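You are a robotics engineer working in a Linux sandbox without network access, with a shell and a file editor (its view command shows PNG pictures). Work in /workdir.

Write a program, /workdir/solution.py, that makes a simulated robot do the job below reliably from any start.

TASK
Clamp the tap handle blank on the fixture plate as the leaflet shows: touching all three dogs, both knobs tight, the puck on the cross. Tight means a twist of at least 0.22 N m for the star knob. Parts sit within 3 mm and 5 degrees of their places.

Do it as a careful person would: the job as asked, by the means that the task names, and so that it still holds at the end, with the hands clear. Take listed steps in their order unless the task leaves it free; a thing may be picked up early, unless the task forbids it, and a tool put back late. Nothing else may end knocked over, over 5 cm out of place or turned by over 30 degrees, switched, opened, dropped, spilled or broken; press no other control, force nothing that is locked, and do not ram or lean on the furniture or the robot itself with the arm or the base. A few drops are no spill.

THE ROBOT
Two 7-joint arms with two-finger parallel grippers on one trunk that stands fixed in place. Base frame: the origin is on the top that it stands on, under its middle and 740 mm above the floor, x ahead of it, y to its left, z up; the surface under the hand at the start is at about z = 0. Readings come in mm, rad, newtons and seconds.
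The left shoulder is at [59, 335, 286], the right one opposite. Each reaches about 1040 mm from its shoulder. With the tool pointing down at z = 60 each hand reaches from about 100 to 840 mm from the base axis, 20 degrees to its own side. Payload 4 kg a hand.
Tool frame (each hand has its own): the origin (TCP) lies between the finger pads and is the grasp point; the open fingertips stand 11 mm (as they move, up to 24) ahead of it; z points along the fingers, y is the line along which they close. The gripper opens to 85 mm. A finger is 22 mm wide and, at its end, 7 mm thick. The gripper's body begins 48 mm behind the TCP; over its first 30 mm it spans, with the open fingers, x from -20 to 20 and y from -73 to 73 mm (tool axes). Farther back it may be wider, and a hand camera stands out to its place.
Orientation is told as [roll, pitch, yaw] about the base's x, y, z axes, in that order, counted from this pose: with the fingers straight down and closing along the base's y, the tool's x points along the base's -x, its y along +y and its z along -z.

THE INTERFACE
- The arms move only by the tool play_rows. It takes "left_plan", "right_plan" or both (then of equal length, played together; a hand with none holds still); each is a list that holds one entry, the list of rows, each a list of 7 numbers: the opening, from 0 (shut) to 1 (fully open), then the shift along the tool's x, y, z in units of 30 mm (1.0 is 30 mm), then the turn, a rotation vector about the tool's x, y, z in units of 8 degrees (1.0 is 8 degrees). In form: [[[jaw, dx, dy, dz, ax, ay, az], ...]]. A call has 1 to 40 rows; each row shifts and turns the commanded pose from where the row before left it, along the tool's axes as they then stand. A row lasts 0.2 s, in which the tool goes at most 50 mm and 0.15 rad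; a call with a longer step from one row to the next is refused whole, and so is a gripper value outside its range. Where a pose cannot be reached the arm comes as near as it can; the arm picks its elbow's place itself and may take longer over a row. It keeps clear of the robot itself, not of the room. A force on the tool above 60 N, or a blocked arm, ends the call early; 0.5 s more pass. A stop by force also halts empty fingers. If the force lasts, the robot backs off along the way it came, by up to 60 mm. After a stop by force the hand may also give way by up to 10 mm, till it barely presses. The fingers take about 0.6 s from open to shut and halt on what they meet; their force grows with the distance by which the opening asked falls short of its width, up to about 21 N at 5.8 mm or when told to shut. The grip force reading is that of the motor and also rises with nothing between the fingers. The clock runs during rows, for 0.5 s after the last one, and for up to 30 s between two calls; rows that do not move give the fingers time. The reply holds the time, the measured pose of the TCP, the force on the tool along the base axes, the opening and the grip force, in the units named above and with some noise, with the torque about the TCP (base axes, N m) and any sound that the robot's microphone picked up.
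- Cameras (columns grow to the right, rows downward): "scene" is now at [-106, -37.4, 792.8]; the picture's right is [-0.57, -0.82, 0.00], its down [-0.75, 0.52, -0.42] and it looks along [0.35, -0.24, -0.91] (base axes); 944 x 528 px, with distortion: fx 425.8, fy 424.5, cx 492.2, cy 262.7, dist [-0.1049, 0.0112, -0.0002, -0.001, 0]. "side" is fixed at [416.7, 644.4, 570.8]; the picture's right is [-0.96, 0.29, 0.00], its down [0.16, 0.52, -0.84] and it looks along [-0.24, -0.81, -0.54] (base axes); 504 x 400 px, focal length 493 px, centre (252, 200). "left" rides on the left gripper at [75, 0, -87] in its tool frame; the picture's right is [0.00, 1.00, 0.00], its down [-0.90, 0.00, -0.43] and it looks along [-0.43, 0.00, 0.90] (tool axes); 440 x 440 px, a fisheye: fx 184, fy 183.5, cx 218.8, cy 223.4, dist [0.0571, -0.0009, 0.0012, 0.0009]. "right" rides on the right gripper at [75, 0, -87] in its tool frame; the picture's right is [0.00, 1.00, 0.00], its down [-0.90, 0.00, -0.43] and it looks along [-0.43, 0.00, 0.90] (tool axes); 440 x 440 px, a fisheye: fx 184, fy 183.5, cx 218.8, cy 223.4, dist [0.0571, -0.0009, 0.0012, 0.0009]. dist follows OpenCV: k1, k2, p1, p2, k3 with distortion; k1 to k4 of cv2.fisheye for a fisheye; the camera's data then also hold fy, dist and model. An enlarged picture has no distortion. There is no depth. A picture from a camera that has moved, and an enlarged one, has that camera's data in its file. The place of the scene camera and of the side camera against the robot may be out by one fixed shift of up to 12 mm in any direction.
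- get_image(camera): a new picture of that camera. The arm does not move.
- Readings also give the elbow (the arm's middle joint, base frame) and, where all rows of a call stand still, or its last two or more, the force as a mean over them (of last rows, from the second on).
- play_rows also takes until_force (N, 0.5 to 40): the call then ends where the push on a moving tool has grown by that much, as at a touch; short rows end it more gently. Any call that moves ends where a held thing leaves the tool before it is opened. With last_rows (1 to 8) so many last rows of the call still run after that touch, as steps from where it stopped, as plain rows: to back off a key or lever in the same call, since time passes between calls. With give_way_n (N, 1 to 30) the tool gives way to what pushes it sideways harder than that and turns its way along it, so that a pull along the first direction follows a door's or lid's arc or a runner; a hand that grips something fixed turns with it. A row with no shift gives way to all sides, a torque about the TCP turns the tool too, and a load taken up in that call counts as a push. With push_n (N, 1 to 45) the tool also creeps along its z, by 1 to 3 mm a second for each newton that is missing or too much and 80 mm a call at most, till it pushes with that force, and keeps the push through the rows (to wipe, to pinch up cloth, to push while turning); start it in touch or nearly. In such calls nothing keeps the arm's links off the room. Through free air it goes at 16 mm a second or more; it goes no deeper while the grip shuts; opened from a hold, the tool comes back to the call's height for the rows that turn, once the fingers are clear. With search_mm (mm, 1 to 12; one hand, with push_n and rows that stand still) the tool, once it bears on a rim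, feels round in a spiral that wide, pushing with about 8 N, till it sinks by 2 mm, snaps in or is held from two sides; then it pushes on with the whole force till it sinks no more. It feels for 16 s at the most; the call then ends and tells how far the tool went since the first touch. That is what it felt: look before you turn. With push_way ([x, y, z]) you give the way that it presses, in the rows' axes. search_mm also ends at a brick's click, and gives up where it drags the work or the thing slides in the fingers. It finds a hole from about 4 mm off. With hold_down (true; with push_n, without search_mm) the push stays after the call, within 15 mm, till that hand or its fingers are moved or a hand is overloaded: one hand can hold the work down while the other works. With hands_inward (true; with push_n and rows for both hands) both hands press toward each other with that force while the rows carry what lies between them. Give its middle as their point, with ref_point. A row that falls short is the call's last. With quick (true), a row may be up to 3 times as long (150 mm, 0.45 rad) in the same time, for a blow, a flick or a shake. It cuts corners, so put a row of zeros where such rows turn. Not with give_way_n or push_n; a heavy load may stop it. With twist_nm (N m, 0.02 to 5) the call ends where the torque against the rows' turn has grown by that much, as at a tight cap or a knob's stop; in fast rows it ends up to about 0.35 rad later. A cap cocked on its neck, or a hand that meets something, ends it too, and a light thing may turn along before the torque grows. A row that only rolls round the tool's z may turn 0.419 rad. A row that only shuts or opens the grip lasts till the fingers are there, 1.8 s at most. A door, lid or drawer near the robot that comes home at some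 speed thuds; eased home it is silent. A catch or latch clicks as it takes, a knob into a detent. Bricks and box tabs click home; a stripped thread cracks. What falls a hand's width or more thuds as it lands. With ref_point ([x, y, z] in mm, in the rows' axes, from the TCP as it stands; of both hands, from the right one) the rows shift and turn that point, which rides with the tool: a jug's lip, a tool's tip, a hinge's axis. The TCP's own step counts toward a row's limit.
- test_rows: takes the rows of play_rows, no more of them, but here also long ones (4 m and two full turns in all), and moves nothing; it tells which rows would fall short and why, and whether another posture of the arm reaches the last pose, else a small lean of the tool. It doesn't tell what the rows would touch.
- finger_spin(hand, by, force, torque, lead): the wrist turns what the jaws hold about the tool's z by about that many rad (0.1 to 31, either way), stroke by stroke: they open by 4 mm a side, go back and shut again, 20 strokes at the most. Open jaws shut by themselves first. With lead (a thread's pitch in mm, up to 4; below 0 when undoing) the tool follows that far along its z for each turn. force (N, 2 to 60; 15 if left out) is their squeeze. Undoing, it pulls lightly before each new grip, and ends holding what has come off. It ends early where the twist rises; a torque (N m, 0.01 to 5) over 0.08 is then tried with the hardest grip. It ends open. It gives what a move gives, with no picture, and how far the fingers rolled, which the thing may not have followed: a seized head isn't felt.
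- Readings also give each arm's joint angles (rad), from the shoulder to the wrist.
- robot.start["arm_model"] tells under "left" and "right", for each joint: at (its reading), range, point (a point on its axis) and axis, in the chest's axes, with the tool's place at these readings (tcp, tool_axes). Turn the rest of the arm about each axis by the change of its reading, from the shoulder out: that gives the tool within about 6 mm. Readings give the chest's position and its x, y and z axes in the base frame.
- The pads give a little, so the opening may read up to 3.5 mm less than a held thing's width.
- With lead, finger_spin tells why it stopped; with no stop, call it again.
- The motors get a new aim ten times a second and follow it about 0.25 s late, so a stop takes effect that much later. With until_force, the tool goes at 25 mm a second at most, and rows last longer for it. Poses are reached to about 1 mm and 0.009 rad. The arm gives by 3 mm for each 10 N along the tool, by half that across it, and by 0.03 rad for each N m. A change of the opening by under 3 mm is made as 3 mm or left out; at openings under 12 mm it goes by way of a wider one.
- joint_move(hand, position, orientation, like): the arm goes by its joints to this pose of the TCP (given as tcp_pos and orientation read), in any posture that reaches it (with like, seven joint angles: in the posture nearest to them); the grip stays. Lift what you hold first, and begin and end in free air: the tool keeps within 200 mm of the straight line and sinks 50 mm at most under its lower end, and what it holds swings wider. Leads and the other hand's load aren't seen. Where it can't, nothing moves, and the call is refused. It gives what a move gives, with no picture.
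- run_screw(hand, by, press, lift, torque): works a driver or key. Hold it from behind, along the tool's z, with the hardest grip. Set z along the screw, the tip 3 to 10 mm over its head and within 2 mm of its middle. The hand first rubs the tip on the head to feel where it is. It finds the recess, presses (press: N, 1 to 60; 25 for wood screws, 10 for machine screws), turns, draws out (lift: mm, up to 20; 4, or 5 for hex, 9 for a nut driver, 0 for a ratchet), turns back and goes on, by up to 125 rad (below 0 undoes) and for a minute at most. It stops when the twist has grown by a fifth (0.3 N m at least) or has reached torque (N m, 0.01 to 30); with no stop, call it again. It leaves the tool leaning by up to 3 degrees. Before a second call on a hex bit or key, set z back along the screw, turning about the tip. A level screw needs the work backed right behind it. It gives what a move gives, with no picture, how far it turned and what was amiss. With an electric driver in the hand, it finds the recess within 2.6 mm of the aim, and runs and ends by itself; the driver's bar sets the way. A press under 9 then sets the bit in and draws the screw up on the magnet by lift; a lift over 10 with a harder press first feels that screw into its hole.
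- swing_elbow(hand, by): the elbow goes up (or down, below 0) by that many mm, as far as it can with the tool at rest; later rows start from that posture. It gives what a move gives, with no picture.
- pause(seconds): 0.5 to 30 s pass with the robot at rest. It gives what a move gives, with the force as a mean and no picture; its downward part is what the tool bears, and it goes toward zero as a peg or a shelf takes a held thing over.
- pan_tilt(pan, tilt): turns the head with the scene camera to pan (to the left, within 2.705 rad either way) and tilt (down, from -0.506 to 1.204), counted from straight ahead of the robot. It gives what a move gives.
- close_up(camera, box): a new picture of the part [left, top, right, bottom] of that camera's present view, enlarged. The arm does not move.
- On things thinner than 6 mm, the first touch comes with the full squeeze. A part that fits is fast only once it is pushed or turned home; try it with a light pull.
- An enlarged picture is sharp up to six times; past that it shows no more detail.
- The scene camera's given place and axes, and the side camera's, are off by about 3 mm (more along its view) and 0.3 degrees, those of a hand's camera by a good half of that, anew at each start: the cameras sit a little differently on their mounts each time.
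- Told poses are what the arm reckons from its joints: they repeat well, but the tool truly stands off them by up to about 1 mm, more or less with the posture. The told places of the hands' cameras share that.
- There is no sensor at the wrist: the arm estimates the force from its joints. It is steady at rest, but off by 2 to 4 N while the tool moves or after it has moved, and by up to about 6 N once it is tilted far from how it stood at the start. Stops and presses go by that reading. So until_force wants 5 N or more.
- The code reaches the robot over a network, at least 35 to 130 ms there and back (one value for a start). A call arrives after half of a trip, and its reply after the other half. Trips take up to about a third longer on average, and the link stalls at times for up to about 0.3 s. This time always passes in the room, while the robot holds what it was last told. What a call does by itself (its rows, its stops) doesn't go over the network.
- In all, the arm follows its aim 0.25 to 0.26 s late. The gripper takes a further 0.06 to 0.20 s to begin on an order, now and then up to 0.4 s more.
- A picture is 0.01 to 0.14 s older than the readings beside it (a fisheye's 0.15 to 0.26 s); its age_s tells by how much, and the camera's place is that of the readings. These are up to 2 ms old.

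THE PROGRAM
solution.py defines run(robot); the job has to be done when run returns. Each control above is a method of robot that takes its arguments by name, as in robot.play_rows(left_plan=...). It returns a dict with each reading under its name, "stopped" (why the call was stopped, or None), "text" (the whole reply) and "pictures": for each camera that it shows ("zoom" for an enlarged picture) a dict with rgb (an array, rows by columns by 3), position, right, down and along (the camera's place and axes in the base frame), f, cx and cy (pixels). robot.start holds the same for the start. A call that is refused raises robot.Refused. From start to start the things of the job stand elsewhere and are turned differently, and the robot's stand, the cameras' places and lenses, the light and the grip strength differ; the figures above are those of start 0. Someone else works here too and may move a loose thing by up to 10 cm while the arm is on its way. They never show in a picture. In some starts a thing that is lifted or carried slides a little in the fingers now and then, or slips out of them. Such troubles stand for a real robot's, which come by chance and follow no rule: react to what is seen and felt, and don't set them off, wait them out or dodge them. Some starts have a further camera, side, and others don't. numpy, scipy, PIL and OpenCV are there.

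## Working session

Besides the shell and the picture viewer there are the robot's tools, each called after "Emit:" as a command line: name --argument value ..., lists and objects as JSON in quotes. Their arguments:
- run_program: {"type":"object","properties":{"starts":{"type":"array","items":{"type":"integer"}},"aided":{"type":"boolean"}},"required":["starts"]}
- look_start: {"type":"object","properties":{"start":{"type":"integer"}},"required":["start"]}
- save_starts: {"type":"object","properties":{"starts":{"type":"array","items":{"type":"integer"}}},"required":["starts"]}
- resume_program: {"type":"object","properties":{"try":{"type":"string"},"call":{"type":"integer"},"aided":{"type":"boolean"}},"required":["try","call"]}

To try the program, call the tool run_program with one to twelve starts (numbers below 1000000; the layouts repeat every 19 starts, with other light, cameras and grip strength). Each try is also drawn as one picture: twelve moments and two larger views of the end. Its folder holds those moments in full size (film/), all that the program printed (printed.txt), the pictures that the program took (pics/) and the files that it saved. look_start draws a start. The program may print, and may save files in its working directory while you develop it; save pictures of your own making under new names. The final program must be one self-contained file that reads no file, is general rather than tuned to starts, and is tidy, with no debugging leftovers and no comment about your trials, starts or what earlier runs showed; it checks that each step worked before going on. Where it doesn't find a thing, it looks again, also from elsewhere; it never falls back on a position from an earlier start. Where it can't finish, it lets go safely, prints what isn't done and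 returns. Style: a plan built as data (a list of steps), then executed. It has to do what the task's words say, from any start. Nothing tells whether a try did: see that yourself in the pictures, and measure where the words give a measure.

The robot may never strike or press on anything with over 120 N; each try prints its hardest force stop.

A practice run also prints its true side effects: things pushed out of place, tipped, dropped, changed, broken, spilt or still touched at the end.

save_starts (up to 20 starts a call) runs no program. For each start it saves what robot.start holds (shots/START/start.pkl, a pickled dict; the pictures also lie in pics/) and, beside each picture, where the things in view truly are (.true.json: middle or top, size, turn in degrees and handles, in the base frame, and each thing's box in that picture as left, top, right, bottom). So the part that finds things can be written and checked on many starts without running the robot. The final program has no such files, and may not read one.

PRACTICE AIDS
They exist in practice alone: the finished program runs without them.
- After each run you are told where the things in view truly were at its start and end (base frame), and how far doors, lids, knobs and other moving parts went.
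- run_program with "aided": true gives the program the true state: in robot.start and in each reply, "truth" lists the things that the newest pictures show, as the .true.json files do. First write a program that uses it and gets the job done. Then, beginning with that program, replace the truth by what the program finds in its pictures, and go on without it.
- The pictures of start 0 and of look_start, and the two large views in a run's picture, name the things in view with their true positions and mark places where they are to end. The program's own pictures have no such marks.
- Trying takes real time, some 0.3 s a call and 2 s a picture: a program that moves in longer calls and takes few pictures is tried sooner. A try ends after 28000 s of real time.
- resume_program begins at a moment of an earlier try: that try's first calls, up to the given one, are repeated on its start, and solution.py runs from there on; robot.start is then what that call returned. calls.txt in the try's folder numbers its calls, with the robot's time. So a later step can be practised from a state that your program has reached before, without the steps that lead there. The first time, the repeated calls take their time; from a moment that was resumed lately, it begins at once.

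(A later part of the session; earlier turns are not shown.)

```bash
cd /workdir; sed -n 520,1060p solution.py
```

```text
            last = pose
        return rows

    def row(self, move=(0, 0, 0), degrees=(0, 0, 0)):
        return [self.opening / FULL_OPENING, *(float(mm) / 30 for mm in move), *(float(d) / 8 for d in degrees)]

    def play(self, rows, **options):
        """Plays rows; tells why they were stopped, or None."""
        for first in range(0, len(rows), 40):
            self.cell.call('play_rows', **{self.side + '_plan': [rows[first:first + 40]]}, **options)
            if self.held and self.width < 4:
                thing = self.give_up_load()
                raise Trouble(f'the {thing.kind} slipped out of the fingers')
            if self.cell.reply['stopped']:
                break
        return self.cell.reply['stopped']

    def can_follow(self, *poses):
        return 'fall short' not in self.cell.robot.test_rows(**{self.side + '_plan': [self.rows(poses)]})['text']

    def go(self, *poses):
        """Moves through free air and checks that the hand has arrived."""
        length = apart(self.pose, poses[-1])[0]
        stopped = self.play(self.rows(poses) + [self.row()])
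        distance, degrees = apart(self.pose, poses[-1])
        if stopped or distance > 6 + 0.015 * length or degrees > 2.5:
            self.fail(poses[-1], f'the {self.side} hand did not arrive ({stopped or "it fell short"})')

    def travel(self, goal):
        path = self.route(goal)
        if path is None:
            self.fail(goal, f'no free way for the {self.side} hand')
        self.go(*path)
        elbows = self.forward(np.array([self.joints, self.posture(goal)[0]]))[1][:, 3]
        if norm(elbows[1] - elbows[0]) > 90:
            self.cell.call('swing_elbow', hand=self.side, by=float(elbows[1, 2] - elbows[0, 2] + 10))

    def feel(self, goal, beyond=(0, 0, 0), force=7.0):
        """Moves gently to the goal and on by `beyond`, unless it meets something; tells how far it is from the goal."""
        left = apart(self.pose, goal)[0]
        while True:
            stopped = self.play(self.rows([shift(*beyond) @ goal], step=5) + [self.row()], until_force=force)
            before, left = left, apart(self.pose, goal)[0]
            if not stopped or left < 1.5 or before - left < 1:
                return left

    def settle(self, goal):
        """Works off the last millimetre to a goal."""
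        for _ in range(3):
            if apart(self.pose, goal)[0] > 0.6:
                self.go(goal)

    def roll(self, degrees, lead=0.0, step=23.9, **options):
        """Rolls the tool about its z, following a thread's lead; tells why it was stopped, or None."""
        count = int(abs(degrees) // step) + 1
        return self.play([self.row(lead * degrees / 360 / count * Z, degrees / count * Z)] * count, **options)

    def own_axes(self, vector):
        return [float(part) for part in vector @ self.pose[:3, :3]]

    def set_opening(self, opening):
        self.opening = float(np.clip(opening, 0, FULL_OPENING))
        self.play([self.row()])

    def shut(self, width):
        """Shuts the fingers on a thing of about this width; they meet it in small steps, so as not to jolt it."""
        self.opening = 0.0
        self.play([[(width + spare) / FULL_OPENING, *self.row()[1:]] for spare in (5.5, 2, -1.5)] + [self.row()])

    def give_up_load(self):
        """Notes that the fingers no longer hold their load, which then has to be looked for."""
        thing, self.held = self.held, None
        thing.pose = self.pose @ self.hold
        self.cell.world.lost.append(thing)
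        return thing

    def fail(self, pose, message):
        self.failures.append(pose)
        raise Trouble(message)


# ---------------------------------------------------------------- cameras

def picture_pose(picture):
    return frame(np.column_stack([picture['right'], picture['down'], picture['along']]), picture['position'])


class Camera:
    """The scene camera or a hand's camera, with the correction found for its mount."""

    def __init__(self, cell, name, picture, arm=None):
        self.cell, self.name, self.lens, self.arm = cell, name, picture, arm
        self.mount = inverse(arm.pose) @ picture_pose(picture) if arm else picture_pose(picture)
        self.correction = np.eye(4)
        self.stiffness = 0.3 / np.repeat([2.0, 0.003] if arm else [8.0, 0.005], 3) ** 2  # against shifts and turns
        logs = np.log(picture['rgb'].reshape(-1, 3) + 8.0)
        self.cast = np.median(logs - logs[:, 1:2], 0)  # the tint of the light

    @property
    def pose(self):
        return self.arm.pose @ self.mount if self.arm else self.mount

    def pixels(self, points):
        """Where points, given in the camera's frame, lie in its plain picture."""
        sideways = np.maximum(norm(points[:, :2]), 1e-9)
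        off_axis = np.arctan2(sideways, points[:, 2])
        if self.lens.get('model') != 'fisheye':
            off_axis = np.tan(np.minimum(off_axis, 1.0))
        k1, k2 = self.lens.get('dist', (0, 0))[:2]
        radius = self.lens['f'] * off_axis * (1 + k1 * off_axis ** 2 + k2 * off_axis ** 4)
        return [self.lens['cx'], self.lens['cy']] + points[:, :2] * (radius / sideways)[:, None]

    def look(self, point, half_width):
        """An enlarged picture of what lies within half_width (mm) to either side of the point."""
        size = np.array(self.lens['rgb'].shape[1::-1])
        local = carry(inverse(self.pose), np.array([point], float))[0]
        half = half_width * norm(local) / local[2] * np.array([1, size[1] / size[0], 0])
        corners = self.pixels(local + half * [[-1, -1, 0], [1, -1, 0], [-1, 1, 0], [1, 1, 0]])
        low = np.clip([corners[::2, 0].max(), corners[:2, 1].max()], 0, size - 20)
        high = np.clip([corners[1::2, 0].min(), corners[2:, 1].min()], low + 20, size)
        reply = self.cell.robot.close_up(camera=self.name, box=[int(round(edge)) for edge in (*low, *high)])
        view = View(self, reply['pictures']['zoom'])
        if self.arm:
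            view.cover(carry_balls(self.arm.pose, gripper_balls(self.arm.width)))
        return view


# ---------------------------------------------------------------- finding things by their edges

COLOURS = {  # how well a pixel's log(red/green) and log(green/blue) fit a material, from 0 to 1
    'brass': lambda rg, gb: (gb - 0.45) / 0.2,
    'grey': lambda rg, gb: (0.33 - np.abs(rg + gb)) / 0.12,
    'blue': lambda rg, gb: (-rg - gb - 0.2) / 0.2,
    'steel': lambda rg, gb: (rg + gb + 0.4) / 0.2,
    'red': lambda rg, gb: (rg - 0.4) / 0.2,
    'plywood': lambda rg, gb: (rg + gb - 0.15) / 0.15,
    'fibreboard': lambda rg, gb: np.minimum(gb - rg - 0.01, gb - 0.1) / 0.06,
    'walnut': lambda rg, gb: np.minimum(rg - gb + 0.09, rg - 0.13) / 0.06,
}
DIRECTIONS = 12


class View:
    """An enlarged picture, reduced to its sharp edges and its colours."""

    def __init__(self, camera, picture):
        self.camera, self.told = camera, picture_pose(picture)
        self.focal, self.middle = picture['f'], np.array([picture['cx'], picture['cy']])
        self.rgb = picture['rgb']
        self.size = np.array(self.rgb.shape[1::-1])
        self.hidden = np.zeros(self.rgb.shape[:2], np.uint8)
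        smooth = cv2.GaussianBlur(self.rgb.astype(np.float32), (0, 0), 0.8)
        light = cv2.GaussianBlur(smooth, (0, 0), 3) + 15
        across, down = cv2.Sobel(smooth, -1, 1, 0) / light, cv2.Sobel(smooth, -1, 0, 1) / light
        xx, xy, yy = (cv2.transform(product, np.ones((1, 3))) for product in (across ** 2, across * down, down ** 2))
        self.normal = 0.5 * np.arctan2(2 * xy, xx - yy)
        slope = np.sqrt(xx + yy)
        rows, columns = np.indices(slope.shape, np.float32)
        cos, sin = np.cos(self.normal), np.sin(self.normal)
        far_back, back, ahead, far_ahead = (
            cv2.remap(slope, columns + step * cos, rows + step * sin, cv2.INTER_LINEAR, borderMode=cv2.BORDER_REPLICATE)
            for step in (-3, -1, 1, 3))
        self.offset = (ahead - back) / np.maximum(2 * (2 * slope - ahead - back), 1e-6)
        noise = np.percentile(slope[::3, ::3], 30)
        crest = np.maximum(slope - (far_back + far_ahead) / 2 - 0.7 * noise, 0) * (np.abs(self.offset) < 0.7)
        self.strength = crest / (crest + 1.5 * noise + 0.01)

    @property
    def pose(self):
        return self.told @ self.camera.correction

    @property
    def eye(self):
        return origin(self.pose)

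    def project(self, points):
        local = carry(inverse(self.pose), points)
        return self.middle + self.focal * local[..., :2] / np.maximum(local[..., 2:], 1)

    def rays(self, pixels):
        return np.c_[(pixels - self.middle) / self.focal, np.ones(len(pixels))] @ self.pose[:3, :3].T

    def onto_level(self, rays, height):
        return self.eye[:2] + rays[:, :2] * (height - self.eye[2]) / np.minimum(rays[:, 2:], -0.05)

    def cover(self, balls):
        """Marks what the balls (base frame) hide."""
        depth = carry(inverse(self.pose), balls[:, :3])[:, 2]
        for pixel, radius, z in zip(self.project(balls[:, :3]), balls[:, 3], depth):
            if z > radius + 10:
                cv2.circle(self.hidden, tuple(map(int, pixel)), int(self.focal * (radius + 1) / z), 1, -1)

    def cover_things(self, things):
        for thing in things:
            for solid in SOLIDS[thing.kind]:
                corners = carry(thing.pose, np.vstack(rims_of(solid)))
                corners = corners[carry(inverse(self.pose), corners)[:, 2] > 60]
                if len(corners):
                    cv2.fillConvexPoly(self.hidden, cv2.convexHull(self.project(corners).astype(np.int32)), 1)

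    def without(self, things):
        """The same view with the edges of these things taken out."""
        view = copy.copy(self)
        view.strength = self.strength.copy()
        for thing in things:
            points = outline(thing.kind, thing.pose, self.eye, 1.5)[0]
            radius = int(1.5 + self.focal / norm(thing.centre - self.eye))
            for pixel in self.project(points[self.shows(points)]).astype(int).tolist():
                cv2.circle(view.strength, pixel, radius, 0, -1)
        return view

    def footprint(self, nearest):
        """The corners of the part of the table that the view takes in."""
        places = self.onto_level(self.rays(self.size * np.array([[0, 0], [0, 1], [1, 0], [1, 1]])), 20)
        return np.clip([places.min(0), places.max(0)], [nearest, -830], [640, 830])

    def index(self, pixels):
        column, row = np.moveaxis(np.clip(np.rint(pixels), 0, self.size - 1).astype(int), -1, 0)
        return row, column

    def shows(self, points):
        pixels = self.project(points)
        return ((pixels > 2) & (pixels < self.size - 3)).all(-1) & (self.hidden[self.index(pixels)] == 0)

    def colour_fit(self, colour, points):
        logs = np.log(self.rgb[self.index(self.project(points))] + 8.0) - self.camera.cast
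        return np.clip(COLOURS[colour](logs[..., 0] - logs[..., 1], logs[..., 1] - logs[..., 2]), 0, 1)

    def edge_maps(self, corner, shape, cell, height):
        """The edges as seen on a level grid, one map for each direction, each edge spread by a cell."""
        rows, columns = np.nonzero((self.strength > 0.15) & (self.hidden == 0))
        pixels, normal = np.c_[columns, rows], self.normal[rows, columns]
        places = self.onto_level(self.rays(pixels), height)
        cells = np.rint((places - corner) / cell).astype(int)
        inside = ((cells >= 0) & (cells < shape)).all(1)
        along = self.onto_level(self.rays((pixels + np.c_[-np.sin(normal), np.cos(normal)])[inside]), height)
        maps = np.zeros((DIRECTIONS, *shape), np.float32)
        directions = direction_of(along - places[inside])
        np.maximum.at(maps, (directions, *cells[inside].T), self.strength[rows, columns][inside])
        maps = np.maximum(maps, 0.8 * np.maximum(np.roll(maps, 1, 0), np.roll(maps, -1, 0)))
        maps = np.array([0.3 * layer + 0.7 * cv2.dilate(layer, np.ones((3, 3))) for layer in maps])
        return maps - 0.6 * maps.mean(0)

    def match(self, points, tangents, reach):
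        """For model edges: their normals, how far along these the picture's edges lie, and how good these are."""
        sight = points - self.eye
        normals = unit(np.cross(sight, tangents))
        pixels = self.project(points)
        along = unit(self.project(points + 0.1 * tangents) - pixels)
        across = along[:, ::-1] * [1, -1]
        per_mm = ((self.project(points + 0.1 * normals) - pixels) * across).sum(1)[:, None] / 0.1
        steps = np.linspace(-2, 2, int(np.clip(5 * reach * np.median(np.abs(per_mm)), 7, 61)) | 1) * reach
        index = self.index(pixels[:, None] + (steps * per_mm)[..., None] * across[:, None])
        normal = np.stack([np.cos(self.normal[index]), np.sin(self.normal[index])], -1)
        found = np.stack(index[::-1], -1) + np.clip(self.offset[index], -1, 1)[..., None] * normal
        gaps = ((found - pixels[:, None]) * across[:, None]).sum(-1) / per_mm
        quality = self.strength[index] * (normal * across[:, None]).sum(-1) ** 12 * np.exp(-0.5 * (gaps / reach) ** 2)
        best = np.arange(len(points)), quality.argmax(1)
        return normals, gaps[best], quality[best]


def direction_of(vectors):
    return np.rint(np.arctan2(vectors[:, 1], vectors[:, 0]) / np.pi * DIRECTIONS).astype(int) % DIRECTIONS


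def outline(kind, pose, eye, spacing):
    """Evenly spread points on the edges of a thing that show from the eye, and the edges' directions there."""
    eye = carry(inverse(pose), eye[None])[0]
    starts, ends = [], []
    for solid in SOLIDS[kind]:
        upper, lower = rims_of(solid)
        sides = np.diff(lower, axis=0)
        facing = (eye[0] - lower[:-1, 0]) * sides[:, 1] > (eye[1] - lower[:-1, 1]) * sides[:, 0]
        corners = (facing != np.roll(facing, 1)) | (facing & (not solid.round))
        for a, b, shown in ((upper, upper[1:], facing | (eye[2] > solid.high)),
                            (lower, lower[1:], facing | (eye[2] < solid.low)), (upper, lower[:-1], corners)):
            starts.append(a[:-1][shown])
            ends.append(b[shown])
    for line in MARKS.get(kind, ()):
        if (eye[2] > line[0, 2]) == (line[0, 2] > 0):
            starts.append(line[:-1])
            ends.append(line[1:])
    starts, edges = np.vstack(starts), np.vstack(ends) - np.vstack(starts)
    lengths = norm(np.cross(edges, unit(eye - starts))) + 1e-6
    total = np.cumsum(lengths)
    marks = np.arange(spacing / 2, total[-1], spacing)
    which = np.searchsorted(total, marks)
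    points = starts[which] + edges[which] * (1 - (total[which] - marks) / lengths[which])[:, None]
    sight = sight_lines(points, eye)
    shown = np.min([solid_distance(solid, sight).min(1) for solid in SOLIDS[kind]], 0) > -0.3
    return carry(pose, points[shown]), unit(edges[which][shown]) @ pose[:3, :3].T


def sight_lines(points, eye):
    return points[:, None] + unit(eye - points)[:, None] * np.array([1.5, 3, 6, 10, 15, 21, 28, 36, 46, 58])[:, None]


@functools.cache
def skin_of(kind):
    """A kind's colour, and points just inside the solids that have it."""
    solids = [solid for solid in SOLIDS[kind] if solid.colour]
    points = []
    for solid in solids:
        rim = np.vstack([rim[:-1:max(1, len(rim) // 6)] for rim in rims_of(solid)])
        inward = [solid.x, solid.y, (solid.low + solid.high) / 2] - rim
        points.append(rim + 0.05 * inward + 1.5 * unit(inward))
    return (solids[0].colour, np.vstack(points)) if solids else (None, None)


def search(kind, views, rests, low, high, heights, cell, count):
    """The likeliest poses of a kind with its middle between the places low and high and at one of the heights."""
    height, middle = np.mean(heights), Thing(kind, np.eye(4)).centre
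    border = int((EXTENT[kind] * (2 if kind == 'leaflet' else 1) + np.ptp(heights)) / cell) + 4
    inner = np.ceil((high - low) / cell).astype(int) + 1
    corner, shape = low - border * cell, inner + 2 * border
    colour, skin = skin_of(kind)
    level = np.stack(grid(*(corner[i] + cell * np.arange(shape[i]) for i in range(2)), [height]), -1)
    layers = [[*view.edge_maps(corner, shape, cell, height),
               (view.colour_fit(colour, level) - 1).reshape(shape).astype(np.float32) if colour else None]
              for view in views]
    centre = np.r_[(low + high) / 2, height]
    slack = int(np.ptp(heights) / 2 / cell) + 1
    margin = border - slack
    found = []
    for rest in rests:
        pose = shift(*centre) @ rest @ shift(*-middle)
        totals = np.zeros((len(heights), *inner), np.float32)
        for view, maps in zip(views, layers):
            points, tangents = outline(kind, pose, view.eye, max(2.5 * cell, EXTENT[kind] / 12))
            places = view.onto_level(points - view.eye, height)
            directions = direction_of(view.onto_level(points + 0.1 * tangents - view.eye, height) - places)
            parts = [(places, directions, 1 / (len(places) + 6))]
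            if colour:
                coloured = view.onto_level(carry(pose, skin) - view.eye, height)
                parts.append((coloured, [DIRECTIONS] * len(skin), 0.4 / len(skin)))
            score = 0
            for places, channels, weight in parts:
                cells = np.clip(np.rint((places - centre[:2]) / cell).astype(int) + margin, 0, 2 * margin)
                total = np.zeros(inner + 2 * slack, np.float32)
                for channel, (i, j) in zip(channels, cells.tolist()):
                    total += maps[channel][i:i + len(total), j:j + total.shape[1]]
                score = score + weight * total
            slant = (centre - view.eye)[:2] / (view.eye[2] - height)
            for total, z in zip(totals, heights):
                i, j = np.clip(np.rint(slant * (z - height) / cell).astype(int) + slack, 0, 2 * slack)
                total += score[i:i + inner[0], j:j + inner[1]]
        best = totals.max(0)
        for _ in range(min(count, 4)):
            i, j = np.unravel_index(best.argmax(), best.shape)
            place = np.r_[low + cell * np.array([i, j]), heights[totals[:, i, j].argmax()]]
            found.append((best[i, j] / len(views), shift(*(place - centre)) @ pose))
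            near = int(12 / cell)
            best[max(0, i - near):i + near, max(0, j - near):j + near] = -9
    return sorted(found, key=lambda item: -item[0])


def in_sight(points, thing, view, world):
    """Which points of a thing lie in a view, with no other thing before them."""
    shown = view.shows(points)
    if world:
        shown &= world.distance_to_things(sight_lines(points, view.eye), ignore=[thing]).min(1) > -1
    return shown


def evidence(thing, view, world, reach):
    """The thing's edges that the view can show, matched with the picture's; and their share of all its edges."""
    points, tangents = outline(thing.kind, thing.pose, view.eye, np.clip(EXTENT[thing.kind] / 35, 1, 4))
    shown = in_sight(points, thing, view, world)
    if not shown.any():
        return points[:0], points[:0], points[:0, 0], points[:0, 0], 0.0
    return points[shown], *view.match(points[shown], tangents[shown], reach), shown.mean()


def support(thing, views, world=None):
    """How well the views bear a thing's pose out (0 to 1), and the share of its edges that they can show."""
    matches = [evidence(thing, view, world, 0.25 + 0.7 * norm(thing.centre - view.eye) / view.focal) for view in views]
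    quality = np.concatenate([match[3] for match in matches])
    score = quality.sum() / (len(quality) + 10)
    colour, skin = skin_of(thing.kind)
    if colour:
        points = carry(thing.pose, skin)
        fits = np.concatenate([view.colour_fit(colour, points)[in_sight(points, thing, view, world)] for view in views])
        score *= min(1, 0.3 + 1.4 * fits.mean()) if len(fits) else 1
    for view, ((height, colour), side) in itertools.product(views, zip(FACES.get(thing.kind, ()), (1, -1))):
        points = carry(thing.pose, circle(14, 0, 0, height))
        shown = in_sight(points, thing, view, world)
        if shown.any() and angle(view.eye - thing.centre, side * thing.pose[:3, 2]) < 70:
            score *= 0.65 + 0.35 * view.colour_fit(colour, points[shown]).mean()
    return score, max(match[4] for match in matches)


ANY_WAY = np.eye(6)
LEVEL = np.eye(6)[[0, 1, 2, 5]]
SLIDING = np.eye(6)[[0, 1, 5]]
REACHES = (10, 8, 6, 5, 4, 3, 2, 1.4, 1.0, 0.7, 0.5, 0.4)  # how far off edges are looked for, round by round


def fit(thing, views, freedom, world=None, off=2):
    """Moves a thing within its freedom (rows of shifts and turns) until its edges lie on those of the views."""
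    for reach in REACHES[REACHES.index(off):]:
        points, normals, gaps, quality = (np.concatenate(parts) for parts in
                                          zip(*(evidence(thing, view, world, reach)[:4] for view in views)))
        jacobian = np.c_[normals, np.cross(points - thing.centre, normals) / 20] @ freedom.T
        step = robust_step(jacobian, gaps, quality, reach, 0.15 * np.eye(len(freedom))) @ freedom
        thing.pose = shift(*step[:3]) @ thing.pose
        thing.turn_by(step[3:] / 20)
    return thing


def robust_step(jacobian, gaps, quality, reach, damping, pull=0.0):
    weights = quality
    for _ in range(3):
        step = np.linalg.solve(jacobian.T * weights @ jacobian + damping, jacobian.T * weights @ gaps + pull)
        weights = quality / (1 + ((gaps - jacobian @ step) / (0.5 * reach)) ** 2)
    return step


def calibrate(plate, views, world=None):
    """Finds the plate's place together with how the cameras of the views sit on their mounts."""
    cameras = list(dict.fromkeys(view.camera for view in views))
    prior = np.concatenate([[0, 0, 0]] + [camera.stiffness for camera in cameras])
    for reach in REACHES[3:]:
        jacobians, gaps, weights = [], [], []
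        for view in views:
            points, normals, gap, quality, _ = evidence(plate, view, world, reach)
            jacobian = np.zeros((len(points), len(prior)))
            jacobian[:, :3] = np.c_[normals, np.cross(points - plate.centre, normals)] @ SLIDING.T
            first, axes = 3 + 6 * cameras.index(view.camera), view.pose[:3, :3]
            jacobian[:, first:first + 6] = -np.c_[normals @ axes, np.cross(points - view.eye, normals) @ axes]
            jacobians.append(jacobian)
            gaps.append(gap)
            weights.append(quality)
        corrections = np.array([camera.correction for camera in cameras])
        state = np.r_[0, 0, 0, np.c_[origin(corrections), rotation_between(np.eye(4), corrections)].ravel()]
        step = robust_step(np.vstack(jacobians), np.concatenate(gaps), np.concatenate(weights), reach,
                           np.diag(prior + 1e-3), -prior * state)
        plate.pose = shift(*step[:2]) @ plate.pose @ turn(Z, np.degrees(step[2]))
        for camera, change in zip(cameras, step[3:].reshape(-1, 6)):
            camera.correction = camera.correction @ frame(spin(change[3:]), change[:3])


@dataclass(frozen=True)
class Sweep:
    """How an overview is searched for a kind."""
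    rests: np.ndarray
    height: float  # of the thing's centre
    cell: float
    window: float  # the width searched with one perspective, as a share of the eye's height
    nearest: float = -50.0  # how far ahead of the robot the search begins


SWEEPS = {
    'plate': Sweep(turn(Z, np.arange(0, 360, 3.0)), 9, 3, 1.0),
    'board': Sweep(turn(Z, np.arange(0, 360, 3.0)), 6, 3, 1.0),
    'leaflet': Sweep(turn(Z, np.arange(-20, 21, 2.0)) @ turn(Y, -59.0), 131, 4, 0.12, 420),
    'blank': Sweep(turn(Z, np.arange(0, 180, 2.0)), 32, 3, 0.6),
    'strip': Sweep(turn(Z, np.arange(0, 180, 2.0)), 24, 3, 1.0),
    'bar': Sweep(np.vstack([turn(Z, np.arange(0, 360, 5.0)) @ turn(X, roll) for roll in (0.0, 90.0)]), 26, 2.5, 0.6),
    'puck': Sweep(attitudes((0, 40, 110), 45), 20, 2, 0.35),
    'dog': Sweep(np.vstack([attitudes((0, 45), 45), attitudes((95,), 20)]), 24, 2, 0.2),
    'knob': Sweep(np.vstack([attitudes((0,), spins=range(0, 60, 15)), attitudes((45,), 45, (0, 30))]), 24, 2, 0.25),
    'post': Sweep(np.vstack([attitudes((0, 45), 45), attitudes((95,), 15)]), 26, 2, 0.18),
}
CLOSE_RESTS = {
    'puck': attitudes((0, 35, 60, 90, 120, 150, 180), 20),
    'dog': attitudes((0, 25, 48, 70, 90, 105, 180), 15),
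    'knob': np.vstack([attitudes((0, 180), spins=range(0, 60, 10)), attitudes((30, 52), 20, (0, 20, 40)),
                       attitudes((90, 135), 20, (30,))]),
    'post': attitudes((0, 25, 48, 70, 90, 102, 180), 15),
}
CONFIRMED = 0.42  # the support from which a thing counts as found
MISTAKABLE = {'strip': 0.62}  # what is easily seen in the edges of other things needs more
CONVINCING = 0.5  # the support from which no other pose is tried for a thing that is where it was expected


def sightings(kind, views, world=None):
    """Rough guesses of where things of a kind are in overviews, the likeliest first."""
    sweep, found = SWEEPS[kind], []
    for view in views:
        low, high = view.footprint(sweep.nearest)
        counts = np.ceil((high - low) / (sweep.window * view.eye[2])).astype(int)
        for index in np.ndindex(*counts):
            first, last = (low + (high - low) * (np.array(index) + side) / counts for side in (0, 1))
            found += [(score, Thing(kind, pose), view) for score, pose in
                      search(kind, [view], sweep.rests, first, last, [sweep.height], sweep.cell, PARTS.get(kind, 1))]
    guesses = []
    for score, guess, view in sorted(found, key=lambda item: -item[0]):
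        if score < 0.13 or len(guesses) == 8:
            break
        if world and is_round(kind):
            bring_into_sight(guess, view, world)
        if all(norm(guess.centre - other.centre) > min(EXTENT[kind] / 2, 40) for other in guesses):
            guesses.append(guess)
    return guesses


def bring_into_sight(guess, view, world):
    """What is seen where a flat part would hide it has to lie on that part."""
    steps = np.arange(0, 80, 2.0)[:, None] * unit(view.eye - guess.centre)
    flat_parts = World(thing for thing in world.things if thing.kind in ('blank', 'strip', 'bar'))
    hidden = flat_parts.distance_to_things(guess.centre + steps) < 0
    if hidden.any():
        guess.pose = shift(*(steps[hidden][-1] + steps[5])) @ guess.pose


def levelled(thing):
    """A copy of a thing that is turned into the nearest pose in which it would rest on a level top."""
    up = thing.pose[2, :3]
    faces = [Z, -Z, *([unit(up * [1, 1, 0])] if is_round(thing.kind) else [Y, -Y])]
    normal = thing.pose[:3, :3] @ max(faces, key=lambda face: face @ up)
    level = copy.copy(thing)
    level.turn_by(np.radians(angle(normal, Z)) * unit(np.cross(normal, Z)))
    return level


def identify(guess, views, world):
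    """The pose that close views from several sides bear out best for a thing near the guess, with its support."""
    kind, place = guess.kind, guess.centre
    if is_round(kind):
        rests, reach, cell, off = CLOSE_RESTS[kind], 20, 1.2, 2
    else:
        yaws = heading(guess.pose) + np.add.outer(range(0, SYMMETRY[kind], 180), range(-6, 7, 2)).ravel()
        rolls = (0, 20, 45, 70, 90, 180, -90, -70, -45, -20) if kind == 'bar' else (0, 20, -20)
        yaws, pitches, rolls = grid(yaws, (0, -6, 6, -13, 13), rolls)
        rests, reach, cell, off = turn(Z, yaws) @ turn(Y, pitches) @ turn(X, rolls), 25, 2.0, 3
    heights = np.arange(max(4, place[2] - 22), place[2] + 23, 2.0)
    found = search(kind, views, rests, place[:2] - reach, place[:2] + reach, heights, cell, 1)
    things = [Thing(kind, pose) for _, pose in found[:7]]
    for axis in things[0].pose[:3, :3].T if kind == 'bar' else ():
        things.append(copy.copy(things[0]))
        things[-1].turn_by(np.pi * axis)
    rated = []
    for thing in things:
        fit(thing, views, ANY_WAY, world, off)
        trust = 0.92 if kind == 'bar' and tilt(thing.pose) > 135 else 1  # its plain underside fits too easily
        rated.append((support(thing, views, world)[0] * trust, thing))
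        level = levelled(thing)
        if apart(level.pose, thing.pose)[1] < (8 if is_round(kind) else 15):
            rated.append((support(fit(level, views, LEVEL, world, off), views, world)[0] * trust * 1.12, level))
    return best_of(rated)
```

```bash
cd /workdir; sed -n 1060,1560p solution.py
```

```text
# ---------------------------------------------------------------- choosing how to hold a thing

FINGER_ROOM = 9.0  # how much wider than a thing the fingers are opened
EASED = shift(z=2.5)  # coming close to what lies below costs less than coming close to what stands beside


@dataclass
class Grips:
    """Ways to hold a kind of thing at one width: tool poses in its frame, with a cost for holding it poorly."""
    width: float
    tools: np.ndarray
    costs: np.ndarray
    exact: bool = True  # whether the thing keeps its pose as the fingers shut


def rate_grips(width, centre, spots, axes, aside, depth):
    """Grips with the tips `depth` past the centre, and which of the spots around the centre their pads bear on."""
    tip = fingertip(width)
    tools = shift(*centre) @ axes @ DOWN @ shift(-aside, 0, depth - tip)
    local = carry(inverse(tools), centre + spots)
    on_pad = (np.abs(local[..., 0]) < 11) & (local[..., 2] < tip)
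    contact = on_pad.sum(1) / on_pad.sum(1).max()
    lever = norm(on_pad @ spots) / np.maximum(on_pad.sum(1), 1)
    return tools, np.where(contact > 0.3, 5 * (1 - contact) ** 2 + lever / 6 + np.abs(aside) / 12, np.inf), on_pad


@functools.cache
def grips_across(kind, max_pitch=180, by_pin=False):
    """Grips that close across a round thing's body, or its pin, pitched from its own upright by up to max_pitch."""
    solid = SOLIDS[kind][by_pin]
    width, height = 2 * solid.half_x if by_pin else WIDTHS[kind], solid.high - solid.low
    pitch, aside, depth = grid(range(-165, 181, 15), range(-9, 10, 3), np.arange(-4.5, 16, 2.5))
    x, z = grid([-8.3, 8.3] if solid.lobe_depth else [0], np.arange(0.5 - height / 2, height / 2))
    centre = (solid.low + height / 2) * Z
    tools, costs, on_pad = rate_grips(width, centre, np.c_[x, 0 * x, z], turn(Y, pitch), aside, depth)
    usable = np.isfinite(costs) & (np.abs(pitch) <= max_pitch)
    if solid.lobe_depth:
        usable &= (on_pad.reshape(len(tools), 2, -1).sum(2).min(1) >= 3) & (depth < 9)
    if by_pin:
        balls = gripper_balls(width)
        usable &= (solid_distance(SOLIDS[kind][0], carry(tools, balls[:, :3])) - balls[:, 3]).min(1) > 1.5
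    return Grips(width, tools[usable], (costs + np.abs(pitch) / 60 + 5 * by_pin)[usable])


@functools.cache
def grips_from_above(kind, roll=0):
    """Grips across the middle of a long part that lies rolled about its length by a multiple of 90 degrees."""
    solid = SOLIDS[kind][0]
    width, height = np.roll([2 * solid.half_y, solid.high], roll // 90)
    pitches, asides = ((-56, -48, 48, 56), range(-9, 10, 3)) if roll == 180 else (range(-40, 41, 8), [0])
    pitch, aside, depth, flip = grid(pitches, asides, np.arange(-6, 11, 1.0), range(0, SYMMETRY[kind], 180))
    x, z = grid(range(-10, 11, 2), np.arange(0.5 - height / 2, height / 2))
    tools, costs, _ = rate_grips(width, np.zeros(3), np.c_[x, 0 * x, z], turn(Y, pitch) @ turn(Z, flip), aside, depth)
    usable = np.isfinite(costs) & (lowest(tools, gripper_balls(width)) > 1.5 - height / 2)
    tools = shift(solid.x, 0, solid.high / 2) @ turn(X, -float(roll)) @ tools
    return Grips(width, tools[usable], (costs + np.abs(pitch) / 60)[usable])


@functools.cache
def grips_endwise(kind, skew=0):
    """Grips that close on the two ends of a round thing, or askew to its axis."""
    aside, depth, flip = grid(range(-9, 10, 3), np.arange(2, 11, 2.0), [0, 180])
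    axes = turn(X, 90.0) @ turn(Z, float(skew))
    rims = rim_points(kind) @ axes[:3, :3]
    low, high = rims.min(0), rims.max(0)
    width, centre = (high - low)[1], axes[:3, :3] @ (low + high) / 2
    spots = carry(axes @ turn(X, 90.0), circle(7, 0, 0, 0))
    tools, costs, _ = rate_grips(width, centre, spots, axes @ turn(Z, flip), aside, depth)
    spins, usable = grid(np.arange(0, 15, 15 if skew else 2.5), np.flatnonzero(np.isfinite(costs)))
    return Grips(width, turn(Z, spins) @ tools[usable], costs[usable] + (8 if skew else 3), exact=not skew)


def grips_at(point, facing, width=0, opening=0):
    """Ways to have the fingertips at a point of the plate, with upright sides that face a heading.

    These sides are the pads if the fingers are to shut to a width, else the edges of the shut fingers.
    """
    lean, flip = grid(range(-30, 31, 15), (0, 180))
    axes = turn(Z, facing) @ turn(X, lean) @ turn(Z, flip + 90 * (width > 0)) @ DOWN @ shift(z=-fingertip(width))
    return Grips(opening, shift(*point) @ shift(z=-lowest(axes, gripper_balls(width)[:8])) @ axes, np.abs(lean) / 15)


def plain_grips(kind):
    return grips_across(kind) if is_round(kind) else grips_from_above(kind)


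def all_grips(kind, last_resort):
    """The families of grips by which a thing can at least be moved elsewhere: the sound ones, or the poor ones."""
    sound, poor = [plain_grips(kind)], []
    if kind == 'bar':
        sound += [grips_from_above(kind, roll) for roll in (90, -90, 180)]
    if is_round(kind):
        sound.append(grips_endwise(kind))
        poor += [grips_endwise(kind, skew) for skew in range(-75, 76, 15) if skew]
    if kind in ('dog', 'knob', 'post'):
        (poor if kind == 'post' else sound).append(grips_across(kind, by_pin=True))
    return poor if last_resort else sound


def alike(kind, pose):
    """The poses of a thing that can't be told from the given one; for a round thing one has a level y."""
    if SYMMETRY[kind] < 60 and tilt(pose) > 1:
        pose = pose @ turn(Z, np.degrees(np.arctan2(pose[2, 1], pose[2, 0])))
    return pose @ turn(Z, np.arange(0, 360, SYMMETRY[kind]))


def backed_off(tools, balls):
    """The poses from which hands come in along their fingers."""
    return tools @ shift(z=-np.maximum(65, (HIGH - lowest(tools, balls)) / np.maximum(-tools[..., 2, 2], 0.4)))


def cost_of_room(room):
    return np.where(room > 1.5, 0.2 * np.maximum(0, 6 - room) ** 2, np.inf)


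class Options:
    """What it costs to have the hand at a thing, for each grip (rows) and each of its like poses (columns)."""

    def __init__(self, arm, thing, pose, grips, opening, roll):
        self.arm, self.thing, self.poses = arm, thing, alike(thing.kind, pose)
        self.open, self.shut = gripper_balls(opening), gripper_balls(grips.width)
        self.rolls = turn(Z, np.arange(30, roll + 1, 30.0))
        self.tools = self.poses @ grips.tools[:, None]
        lean = angle(self.tools[..., :3, 2], -Z)
        usable = (lean < 63) & (lowest(self.tools, self.shut[:8]) > 1.5)
        self.plain, self.cost = np.full((2, *lean.shape), np.inf)
        self.checked = np.zeros(lean.shape, bool)
        if usable.any():
            tools = self.tools[usable]
            room = arm.clearance(np.array([np.eye(4), EASED])[:, None] @ tools, self.shut[:8], [thing])
            self.plain[usable] = (lean[usable] / 25) ** 2 + np.where(room[0] > 1.5, self.cost_for_arm(tools), np.inf)
            self.cost[usable] = self.plain[usable] + cost_of_room(room[1])

    def cost_for_arm(self, tools):
        """The cost of tool poses that are awkward, near the robot's body, or like those that have failed."""
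        arm = self.arm
        cost, body = 0.3 * arm.effort(tools), np.full(len(tools), 70.0)
        if World(arm.cell.trunk).distance_to_things(origin(tools)).min() < 70:
            body = arm.body_clearance(tools)
        for failure in arm.failures:
            distance, degrees = apart(tools, failure)
            cost += (distance < 120) * (4 * (degrees < 25) + 3 * (degrees < 8))
        for pose in arm.out_of_reach:
            distance, degrees = apart(tools, pose)
            cost[(distance < 20) & (degrees < 8) & ((body < arm.body_clearance(pose) + 3) | (body > 20))] = np.inf
        return cost + cost_of_room(0.35 * body + 2)

    def check(self, rows):
        """Brings the cost of the best option of each of these grips up to date with the whole way in and out."""
        columns = self.cost[rows].argmin(1)
        fresh = ~self.checked[rows, columns]
        if not fresh.any():
            return
        index = rows[fresh], columns[fresh]
        tools = EASED @ self.tools[index][:, None]
        hover, rolled = backed_off(tools, self.open), tools @ self.rolls
        empty = np.concatenate([tools @ shift(z=-np.array([0, 8, 20, 40])), rolled], 1)
        loaded = shift(z=np.array([0, 15, 40, 90])) @ tools
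        stations = np.concatenate([tools, hover, loaded[:, -1:], rolled], 1)
        room = np.min([self.arm.clearance(empty, self.open, [self.thing]).min(1),
                       self.arm.clearance(loaded, self.shut, [self.thing]).min(1),
                       self.arm.clearance(hover, self.open, [self.thing]).min(1) - 4,
                       self.arm.body_clearance(stations).min(1) * 0.35 + 2], 0)
        joints, reach = self.arm.posture(stations)
        free = (reach.min(1) > 0.04) & (self.arm.link_clearance(joints[:, :3]).min(1) > 5)
        self.cost[index] = np.where(free, self.plain[index] + cost_of_room(room), np.inf)
        self.checked[index] = True

    def sure_cost(self):
        return np.where(self.checked, self.cost, np.inf)


@dataclass
class Move:
    """A way for an arm to take a thing and to set it at a target."""
    cost: float
    arm: Arm
    thing: Thing
    grips: Grips
    opening: float
    grip: np.ndarray  # the tool's pose in the thing's frame
    start: np.ndarray  # the thing's pose now, as this grip counts it
    target: np.ndarray


def plan_move(arm, thing, grips, target=None, room=FINGER_ROOM, roll=0):
    """The cheapest free way to hold a thing where it is and at the target, where the hand can then roll; or None."""
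    poses = [pose for pose in (None if thing is arm.held else thing.pose, target) if pose is not None]
    ends = [Options(arm, thing, pose, grips, grips.width + room, roll * (pose is poses[-1])) for pose in poses]
    for _ in range(40):
        hoped = grips.costs + sum(end.cost.min(1) for end in ends)
        sure = grips.costs + sum(end.sure_cost().min(1) for end in ends)
        if sure.min() <= hoped.min() + 0.4:
            break
        for end in ends:
            end.check(np.argsort(hoped)[:min(30, np.isfinite(hoped).sum())])
    row = sure.argmin()
    if np.isinf(sure[row]):
        return None
    start, target = (end.poses[end.sure_cost()[row].argmin()] for end in (ends[0], ends[-1]))
    return Move(sure[row], arm, thing, grips, grips.width + room, grips.tools[row], start, target)


def cheapest(moves, good_enough=5.0):
    """The first good move, else the cheapest; or None."""
    best = None
    for move in filter(None, moves):
        best = move if best is None or move.cost < best.cost else best
        if best.cost < good_enough:
            break
    return best


# ---------------------------------------------------------------- the robot as a whole

class Cell:
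    """The robot, with what it knows of the table. One arm works at a time; the other rests at its side."""

    def __init__(self, robot):
        self.robot, self.reply = robot, robot.start
        self.world = World()
        self.arms = [Arm(self, side, robot.start) for side in ('left', 'right')]
        for arm in self.arms:
            arm.camera = Camera(self, arm.side, robot.start['pictures'][arm.side], arm)
        self.scene = Camera(self, 'scene', robot.start['pictures']['scene'])
        self.mast = Thing('mast', np.eye(4))
        self.trunk = [self.mast] + [arm.column for arm in self.arms]

    def call(self, control, **arguments):
        self.reply = getattr(self.robot, control)(**arguments)

    def make_way_for(self, arm):
        """Brings the other arm, or both, to rest."""
        for other in self.arms:
            if other is not arm and not other.resting:
                other.travel(other.rest)

    def arms_for(self, point):
        """The arms, the handier one for a place first."""
        return sorted(self.arms, key=lambda arm: norm((point - arm.shoulder)[:2]) + 450 * arm.resting)

    def turn_head(self, pan):
        self.call('pan_tilt', pan=pan, tilt=1.2)
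        self.scene.mount = picture_pose(self.robot.get_image(camera='scene')['pictures']['scene'])

    def view_from_elsewhere(self, arm, point, half_width, earlier=(), height=None, yaw=None, sides=range(0, 360, 30)):
        """Brings a hand's camera over the point, well away from the earlier views, and takes a picture."""
        self.make_way_for(arm)
        height = height or max(160 + 0.4 * half_width, 1.75 * half_width)
        yaws = np.r_[heading(arm.pose @ DOWN), np.arange(0, 360, 30.0)] if yaw is None else [yaw]
        slant, azimuth, yaws, lean, rise = grid([0.3, 0.5, 0.7], np.radians(sides), yaws,
                                                [0, 15, 30, -15], [0, 40, 110])
        eyes = point + (height + rise)[:, None] * np.c_[slant * np.cos(azimuth), slant * np.sin(azimuth), 1 + 0 * slant]
        poses = frame(np.eye(3), eyes) @ turn(unit(np.cross(Z, point - arm.shoulder)), lean) @ turn(Z, yaws) @ DOWN
        poses = poses @ shift(*-origin(arm.camera.mount))
        off_axis = angle((poses @ arm.camera.mount)[:, :3, 2], point - eyes)
        cost = np.maximum(arm.effort(poses), apart(poses, arm.pose)[0] / 200)
        cost += 2 * slant ** 2 + np.abs(lean) / 30 + rise / 20 + np.where(off_axis < 35, (off_axis / 25) ** 2, np.inf)
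        for view in earlier:
            cost[angle(eyes - point, view.eye - point) < 30] = np.inf
        balls = arm.balls()
        for index in np.argsort(cost)[:min(400, np.isfinite(cost).sum())]:
            sight = np.linspace(eyes[index], point, 20)[2:-4]
            in_the_way = norm(sight[:, None] - carry(poses[index], balls[:, :3])) - balls[:, 3]
            if (in_the_way.min(1) > np.linspace(3, 20, len(sight))).all() \
                    and arm.clearance(poses[index], balls, floor=HIGH - 18) > 18 \
                    and self.world.distance_to_things(sight, self.trunk).min() > 0:
                path = arm.route(poses[index])
                if path:
                    arm.go(*path)
                    return arm.camera.look(point, half_width)
        return None


def close_half_width(kind):
    return max(50, EXTENT[kind] - 8)


class Scout:
    """Finds the things, and keeps the knowledge of them up to date."""

    def __init__(self, cell):
        self.cell, self.world = cell, cell.world
        self.unused_overview = None
        self.standard = 1.0  # lowered a little by each search that was in vain

    def overview(self, pan=-0.1):
        """With the arms out of the way: a wide view of the table, and sharper views of its parts."""
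        self.cell.make_way_for(None)
        self.cell.turn_head(pan)
        wide = [self.cell.scene.look([330, -100, 0], 720)]
        sharp = [self.cell.scene.look([x, y, 15], 235) for x in (165, 385) for y in (220, -130, -480)]
        links = [link for arm in self.cell.arms for link in arm.at_rest]
        for view in wide + sharp:
            view.cover_things(self.cell.trunk + links + self.world.all('leaflet'))
        return wide, sharp

    def find_fixture(self, kind, wide, sharp):
        wide = [view.without(self.world.things) for view in wide]
        views, freedom, flips = (wide, SLIDING, [0]) if kind == 'leaflet' else (sharp, LEVEL, [0, 180])
        rated = []
        for guess in sightings(kind, wide)[:3]:
            fit(guess, wide, SLIDING, off=10)
            for flip in flips:
                thing = fit(Thing(kind, guess.pose @ turn(Z, flip)), views, freedom, off=8)
                rated.append((support(thing, views)[0], thing))
        score, thing = best_of(rated)
        if score < CONFIRMED:
            raise Trouble(f'the {kind} was not found')
        return thing

    def survey(self, pan):
        """Finds the plate, the pin board and the leaflet, and trues the cameras on the plate."""
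        self.world.things.clear()
        wide, sharp = self.overview(pan)
        for kind in FIXTURES:
            self.world.add(self.find_fixture(kind, wide, sharp))
        plate, scene = self.world.plate, self.cell.scene
        as_seen = plate.pose
        plate.pose = shift(z=-as_seen[2, 3]) @ as_seen
        for arm in self.cell.arms:
            views = self.calibration_views(arm, origin(plate.pose) + PLATE_TOP * Z)
            place = origin(plate.pose)[:2]
            plate.pose = search('plate', views, [turn(Z, heading(plate.pose))], place - 20, place + 20, [9], 2, 1)[0][1]
            calibrate(plate, views)
            if support(plate, views)[0] < CONFIRMED:
                raise Trouble(f'the {arm.side} camera does not make out the plate')
        change = plate.pose @ inverse(as_seen)
        scene.correction = inverse(scene.mount) @ change @ scene.mount @ scene.correction
        calibrate(plate, sharp + views)
        for thing, views in zip(self.world.things[1:], (sharp, wide)):
            thing.pose = change @ thing.pose
            thing.pose[2, 3] = 0
            fit(thing, views, SLIDING, off=8)
        for view in wide + sharp:
            view.cover_things(self.world.all('leaflet'))
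        self.unused_overview = wide, sharp

    def calibration_views(self, arm, point):
        facing = np.degrees(np.arctan2(*(arm.shoulder - point)[1::-1]))
        views = [self.cell.view_from_elsewhere(arm, point, 120, height=200, yaw=facing + yaw) for yaw in (-70, 0, 70)]
        if not any(views):
            raise Trouble(f'the {arm.side} camera finds no place to look at the plate from')
        return list(filter(None, views))

    def hand_view(self, point, half_width, **choices):
        """A view of a place by whichever hand can take it, in a list."""
        views = (self.cell.view_from_elsewhere(arm, point, half_width, **choices) for arm in self.cell.arms_for(point))
        return list(itertools.islice(filter(None, views), 1))

    def searches(self):
        """Views to look for missing things in, from the likeliest places on: for large things and for small ones."""
        last_place = self.world.lost[-1].centre if self.world.lost else np.array([300.0, 0, 20])
        while self.world.lost:
            thing = self.world.lost.pop()
            if self.world.missing(thing.kind):
                views = self.hand_view(np.r_[thing.centre[:2], 20], min(220, 100 + EXTENT[thing.kind]))
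                yield views, views
        (wide, sharp), self.unused_overview = self.unused_overview or self.overview(), None
        if any(self.world.missing(kind) for kind in PARTS if not is_round(kind)):
            wide = wide + self.hand_view(self.cell.arms[1].shoulder * [1, 1, 0] + [235, -150, 20], 220)
        yield wide, sharp
        places = np.stack(grid([170, 400], [-560, -310, -60, 190, 440], [20]), -1)
        for place in sorted(places, key=lambda place: norm(place - last_place)):
            views = self.hand_view(place, 160)
            yield views, views

    def take_stock(self):
        """Makes sure that the place of every part is known."""
        for thing in list(self.world.lost):
            if self.world.missing(thing.kind) and self.inspect(thing, expected=True):
                self.world.lost.remove(thing)
        searches, inspected = self.searches(), []
        while any(map(self.world.missing, PARTS)):
            large, small = next(searches, (None, None))
            if large is None:
                self.standard *= 0.88
                raise Trouble('not found: ' + ', '.join(filter(self.world.missing, PARTS)))
            for kind in filter(self.world.missing, PARTS):
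                views = [view.without(self.world.things) for view in (small if is_round(kind) else large)]
                guesses = [guess for guess in sightings(kind, views, self.world) if not self.is_taken(guess)]
                for guess in guesses[:self.world.missing(kind) + 2]:
                    known = any(other.kind == kind and norm(other.centre - guess.centre) < 8 for other in inspected)
                    if self.world.missing(kind) and not known:
                        inspected.append(guess)
                        self.inspect(guess)
        self.world.lost.clear()
        self.standard = 1.0

    def is_taken(self, thing):
        """Whether a known part is where this one is thought to be."""
        return any(norm(thing.centre - other.centre) < 11 for other in self.world.things if other.kind in PARTS)

    def inspect(self, guess, expected=False):
        """Looks at a place from two sides, and takes in the thing if it is there."""
        half_width, views = close_half_width(guess.kind), []
        for arm in self.cell.arms_for(guess.centre):
            while len(views) < 2 and (view := self.cell.view_from_elsewhere(arm, guess.centre, half_width, views)):
                views.append(view)
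        if len(views) < 2:
            return None
        thing = fit(copy.copy(guess), views, LEVEL, self.world)
        score = support(thing, views, self.world)[0] * expected
        if score < CONVINCING:
            other_score, other = identify(guess, [view.without(self.world.things) for view in views], self.world)
            if other_score > max(1.2 * score, MISTAKABLE.get(guess.kind, CONFIRMED) * self.standard):
                thing = other
            elif score < 0.3:
                return None
        if self.is_taken(thing):
            return None
        if thing.bottom < 4 and self.world.distance_to_things(thing.centre * [1, 1, 0] + Z) > 0:
            sight = views[0].eye + views[1].eye - 2 * thing.centre
            thing.pose = shift(*-thing.bottom * sight / sight[2]) @ thing.pose  # it lies on the bare table
        self.world.add(thing)
        for blank in self.world.all('blank') if thing.kind == 'puck' else ():
            self.refer_to_cross(thing, blank, views)
        return thing

    def refer_to_cross(self, puck, blank, views):
        """If the puck stands near the cross, measures its place by the ring round the cross, view by view."""
        top = SOLIDS['blank'][0].high
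        x, y, z = origin(inverse(blank.pose) @ puck.pose)
        if np.hypot(x, y) < 8 and abs(z - top) < 4 and tilt(puck.pose) < 4:
            puck.pose = blank.pose @ shift(x, y, top)
            seen = ([fit(copy.copy(thing), [view], SLIDING, self.world.without(thing), off=3).pose
                     for thing in (blank, puck)] for view in views)
            puck.pose = blank.pose @ shift(*np.mean([origin(inverse(under) @ over) for under, over in seen], 0))

    def follow_plate(self, view, guesses=()):
        """Corrects the place of the plate, and with it that of all that stands on it, if a view shows it well."""
        plate, others = self.world.plate, self.world.without(self.world.plate)
        fits = [fit(copy.copy(guess), [view], SLIDING, others, off) for guess in (plate, *guesses) for off in (2, 8)]
        score, seen = best_of((support(seen, [view], others)[0], seen) for seen in fits)
        needed = min(0.25 + 0.04 * apart(seen.pose, plate.pose)[0], 0.36)  # the more, the larger the correction
        if score < needed or angle(view.pose[:3, 2], -Z) > 55:
            return
        before, plate.pose = inverse(plate.pose), seen.pose
        for thing in others.things:
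            foot = carry(before, thing.centre[None] * [1, 1, 0]) + Z
            if thing.kind in PARTS and solid_distance(SOLIDS['plate'][0], foot) < 0:
                thing.pose = plate.pose @ before @ thing.pose

    def check_plate(self):
        """Looks whether the plate has been moved, by up to a hand's width."""
        plate = self.world.plate
        place, rests = origin(plate.pose)[:2], turn(Z, heading(plate.pose) + np.arange(-30, 31, 2.0))
        for view in self.hand_view(plate.centre, 180):
            found = search('plate', [view], rests, place - 110, place + 110, [9], 3, 1)[:3]
            self.follow_plate(view, [Thing('plate', pose) for _, pose in found])

    def locate(self, thing, place):
        """Finds a flat part anew that lies near its place on the plate; tells how far off it is, in mm and degrees."""
        views = self.hand_view(thing.centre, close_half_width(thing.kind))
        if views:
            self.follow_plate(views[0])
            place = self.world.plate.pose @ place
            centre, rests = Thing(thing.kind, place).centre, turn(Z, heading(place) + np.arange(-12, 13.0))
            thing.pose = search(thing.kind, views, rests, centre[:2] - 25, centre[:2] + 25, centre[2:], 1.5, 1)[0][1]
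            if support(fit(thing, views, SLIDING, self.world), views, self.world)[0] > 0.2:
                return apart(thing.pose, place)
        self.world.forget(thing)
        raise Trouble(f'the {thing.kind} is not to be seen at its place')

    def gap(self, part, dog):
        """Measures in a close view along a long part's side how far it is from the top of a dog, which may lean."""
        x, y, _ = origin(inverse(part.pose) @ dog.pose)
        outward = np.sign(y) * Y if abs(x) < SOLIDS[part.kind][0].half_x else np.sign(x) * X
        along = heading(part.pose) + 90 * outward[0]
        views = self.hand_view(dog.centre - 14 * part.pose[:3, :3] @ outward, 42, sides=(along, along + 180))
        if not views:
            raise Trouble('there is no place to look at the dogs from')
        seen = [fit(copy.copy(thing), views, SLIDING, self.world.without(thing)) for thing in (part, dog)]
        place = origin(inverse(seen[0].pose) @ seen[1].pose) * [1, 1, 0] + Z
        return solid_distance(SOLIDS[part.kind][0], place[None])[0] - WIDTHS['dog'] / 2

    def review(self, views, thing=None):
        """Forgets the parts that are missing from views, and corrects the place of the one that they are aimed at."""
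        for part in [other for other in self.world.things if other.kind in PARTS]:
            others = self.world.without(part)
            if part is thing:
                fit(part, views, SLIDING, others)
            score, share = support(part, views, others)
            if share > 0.7 and score < 0.3:
                nearby = fit(copy.copy(part), views, SLIDING, others, off=3)
                if part is thing or support(nearby, views, others)[0] < 0.2:
                    self.world.forget(part)


# ---------------------------------------------------------------- the steps of the job

@dataclass(frozen=True, eq=False)
class Step:
    """What to do, with which kind of thing, and where: in the plate's frame, whose z = 0 is the table."""
    action: str
    kind: str
    place: tuple = (0, 0, 0)
    heading: float = 0.0
```

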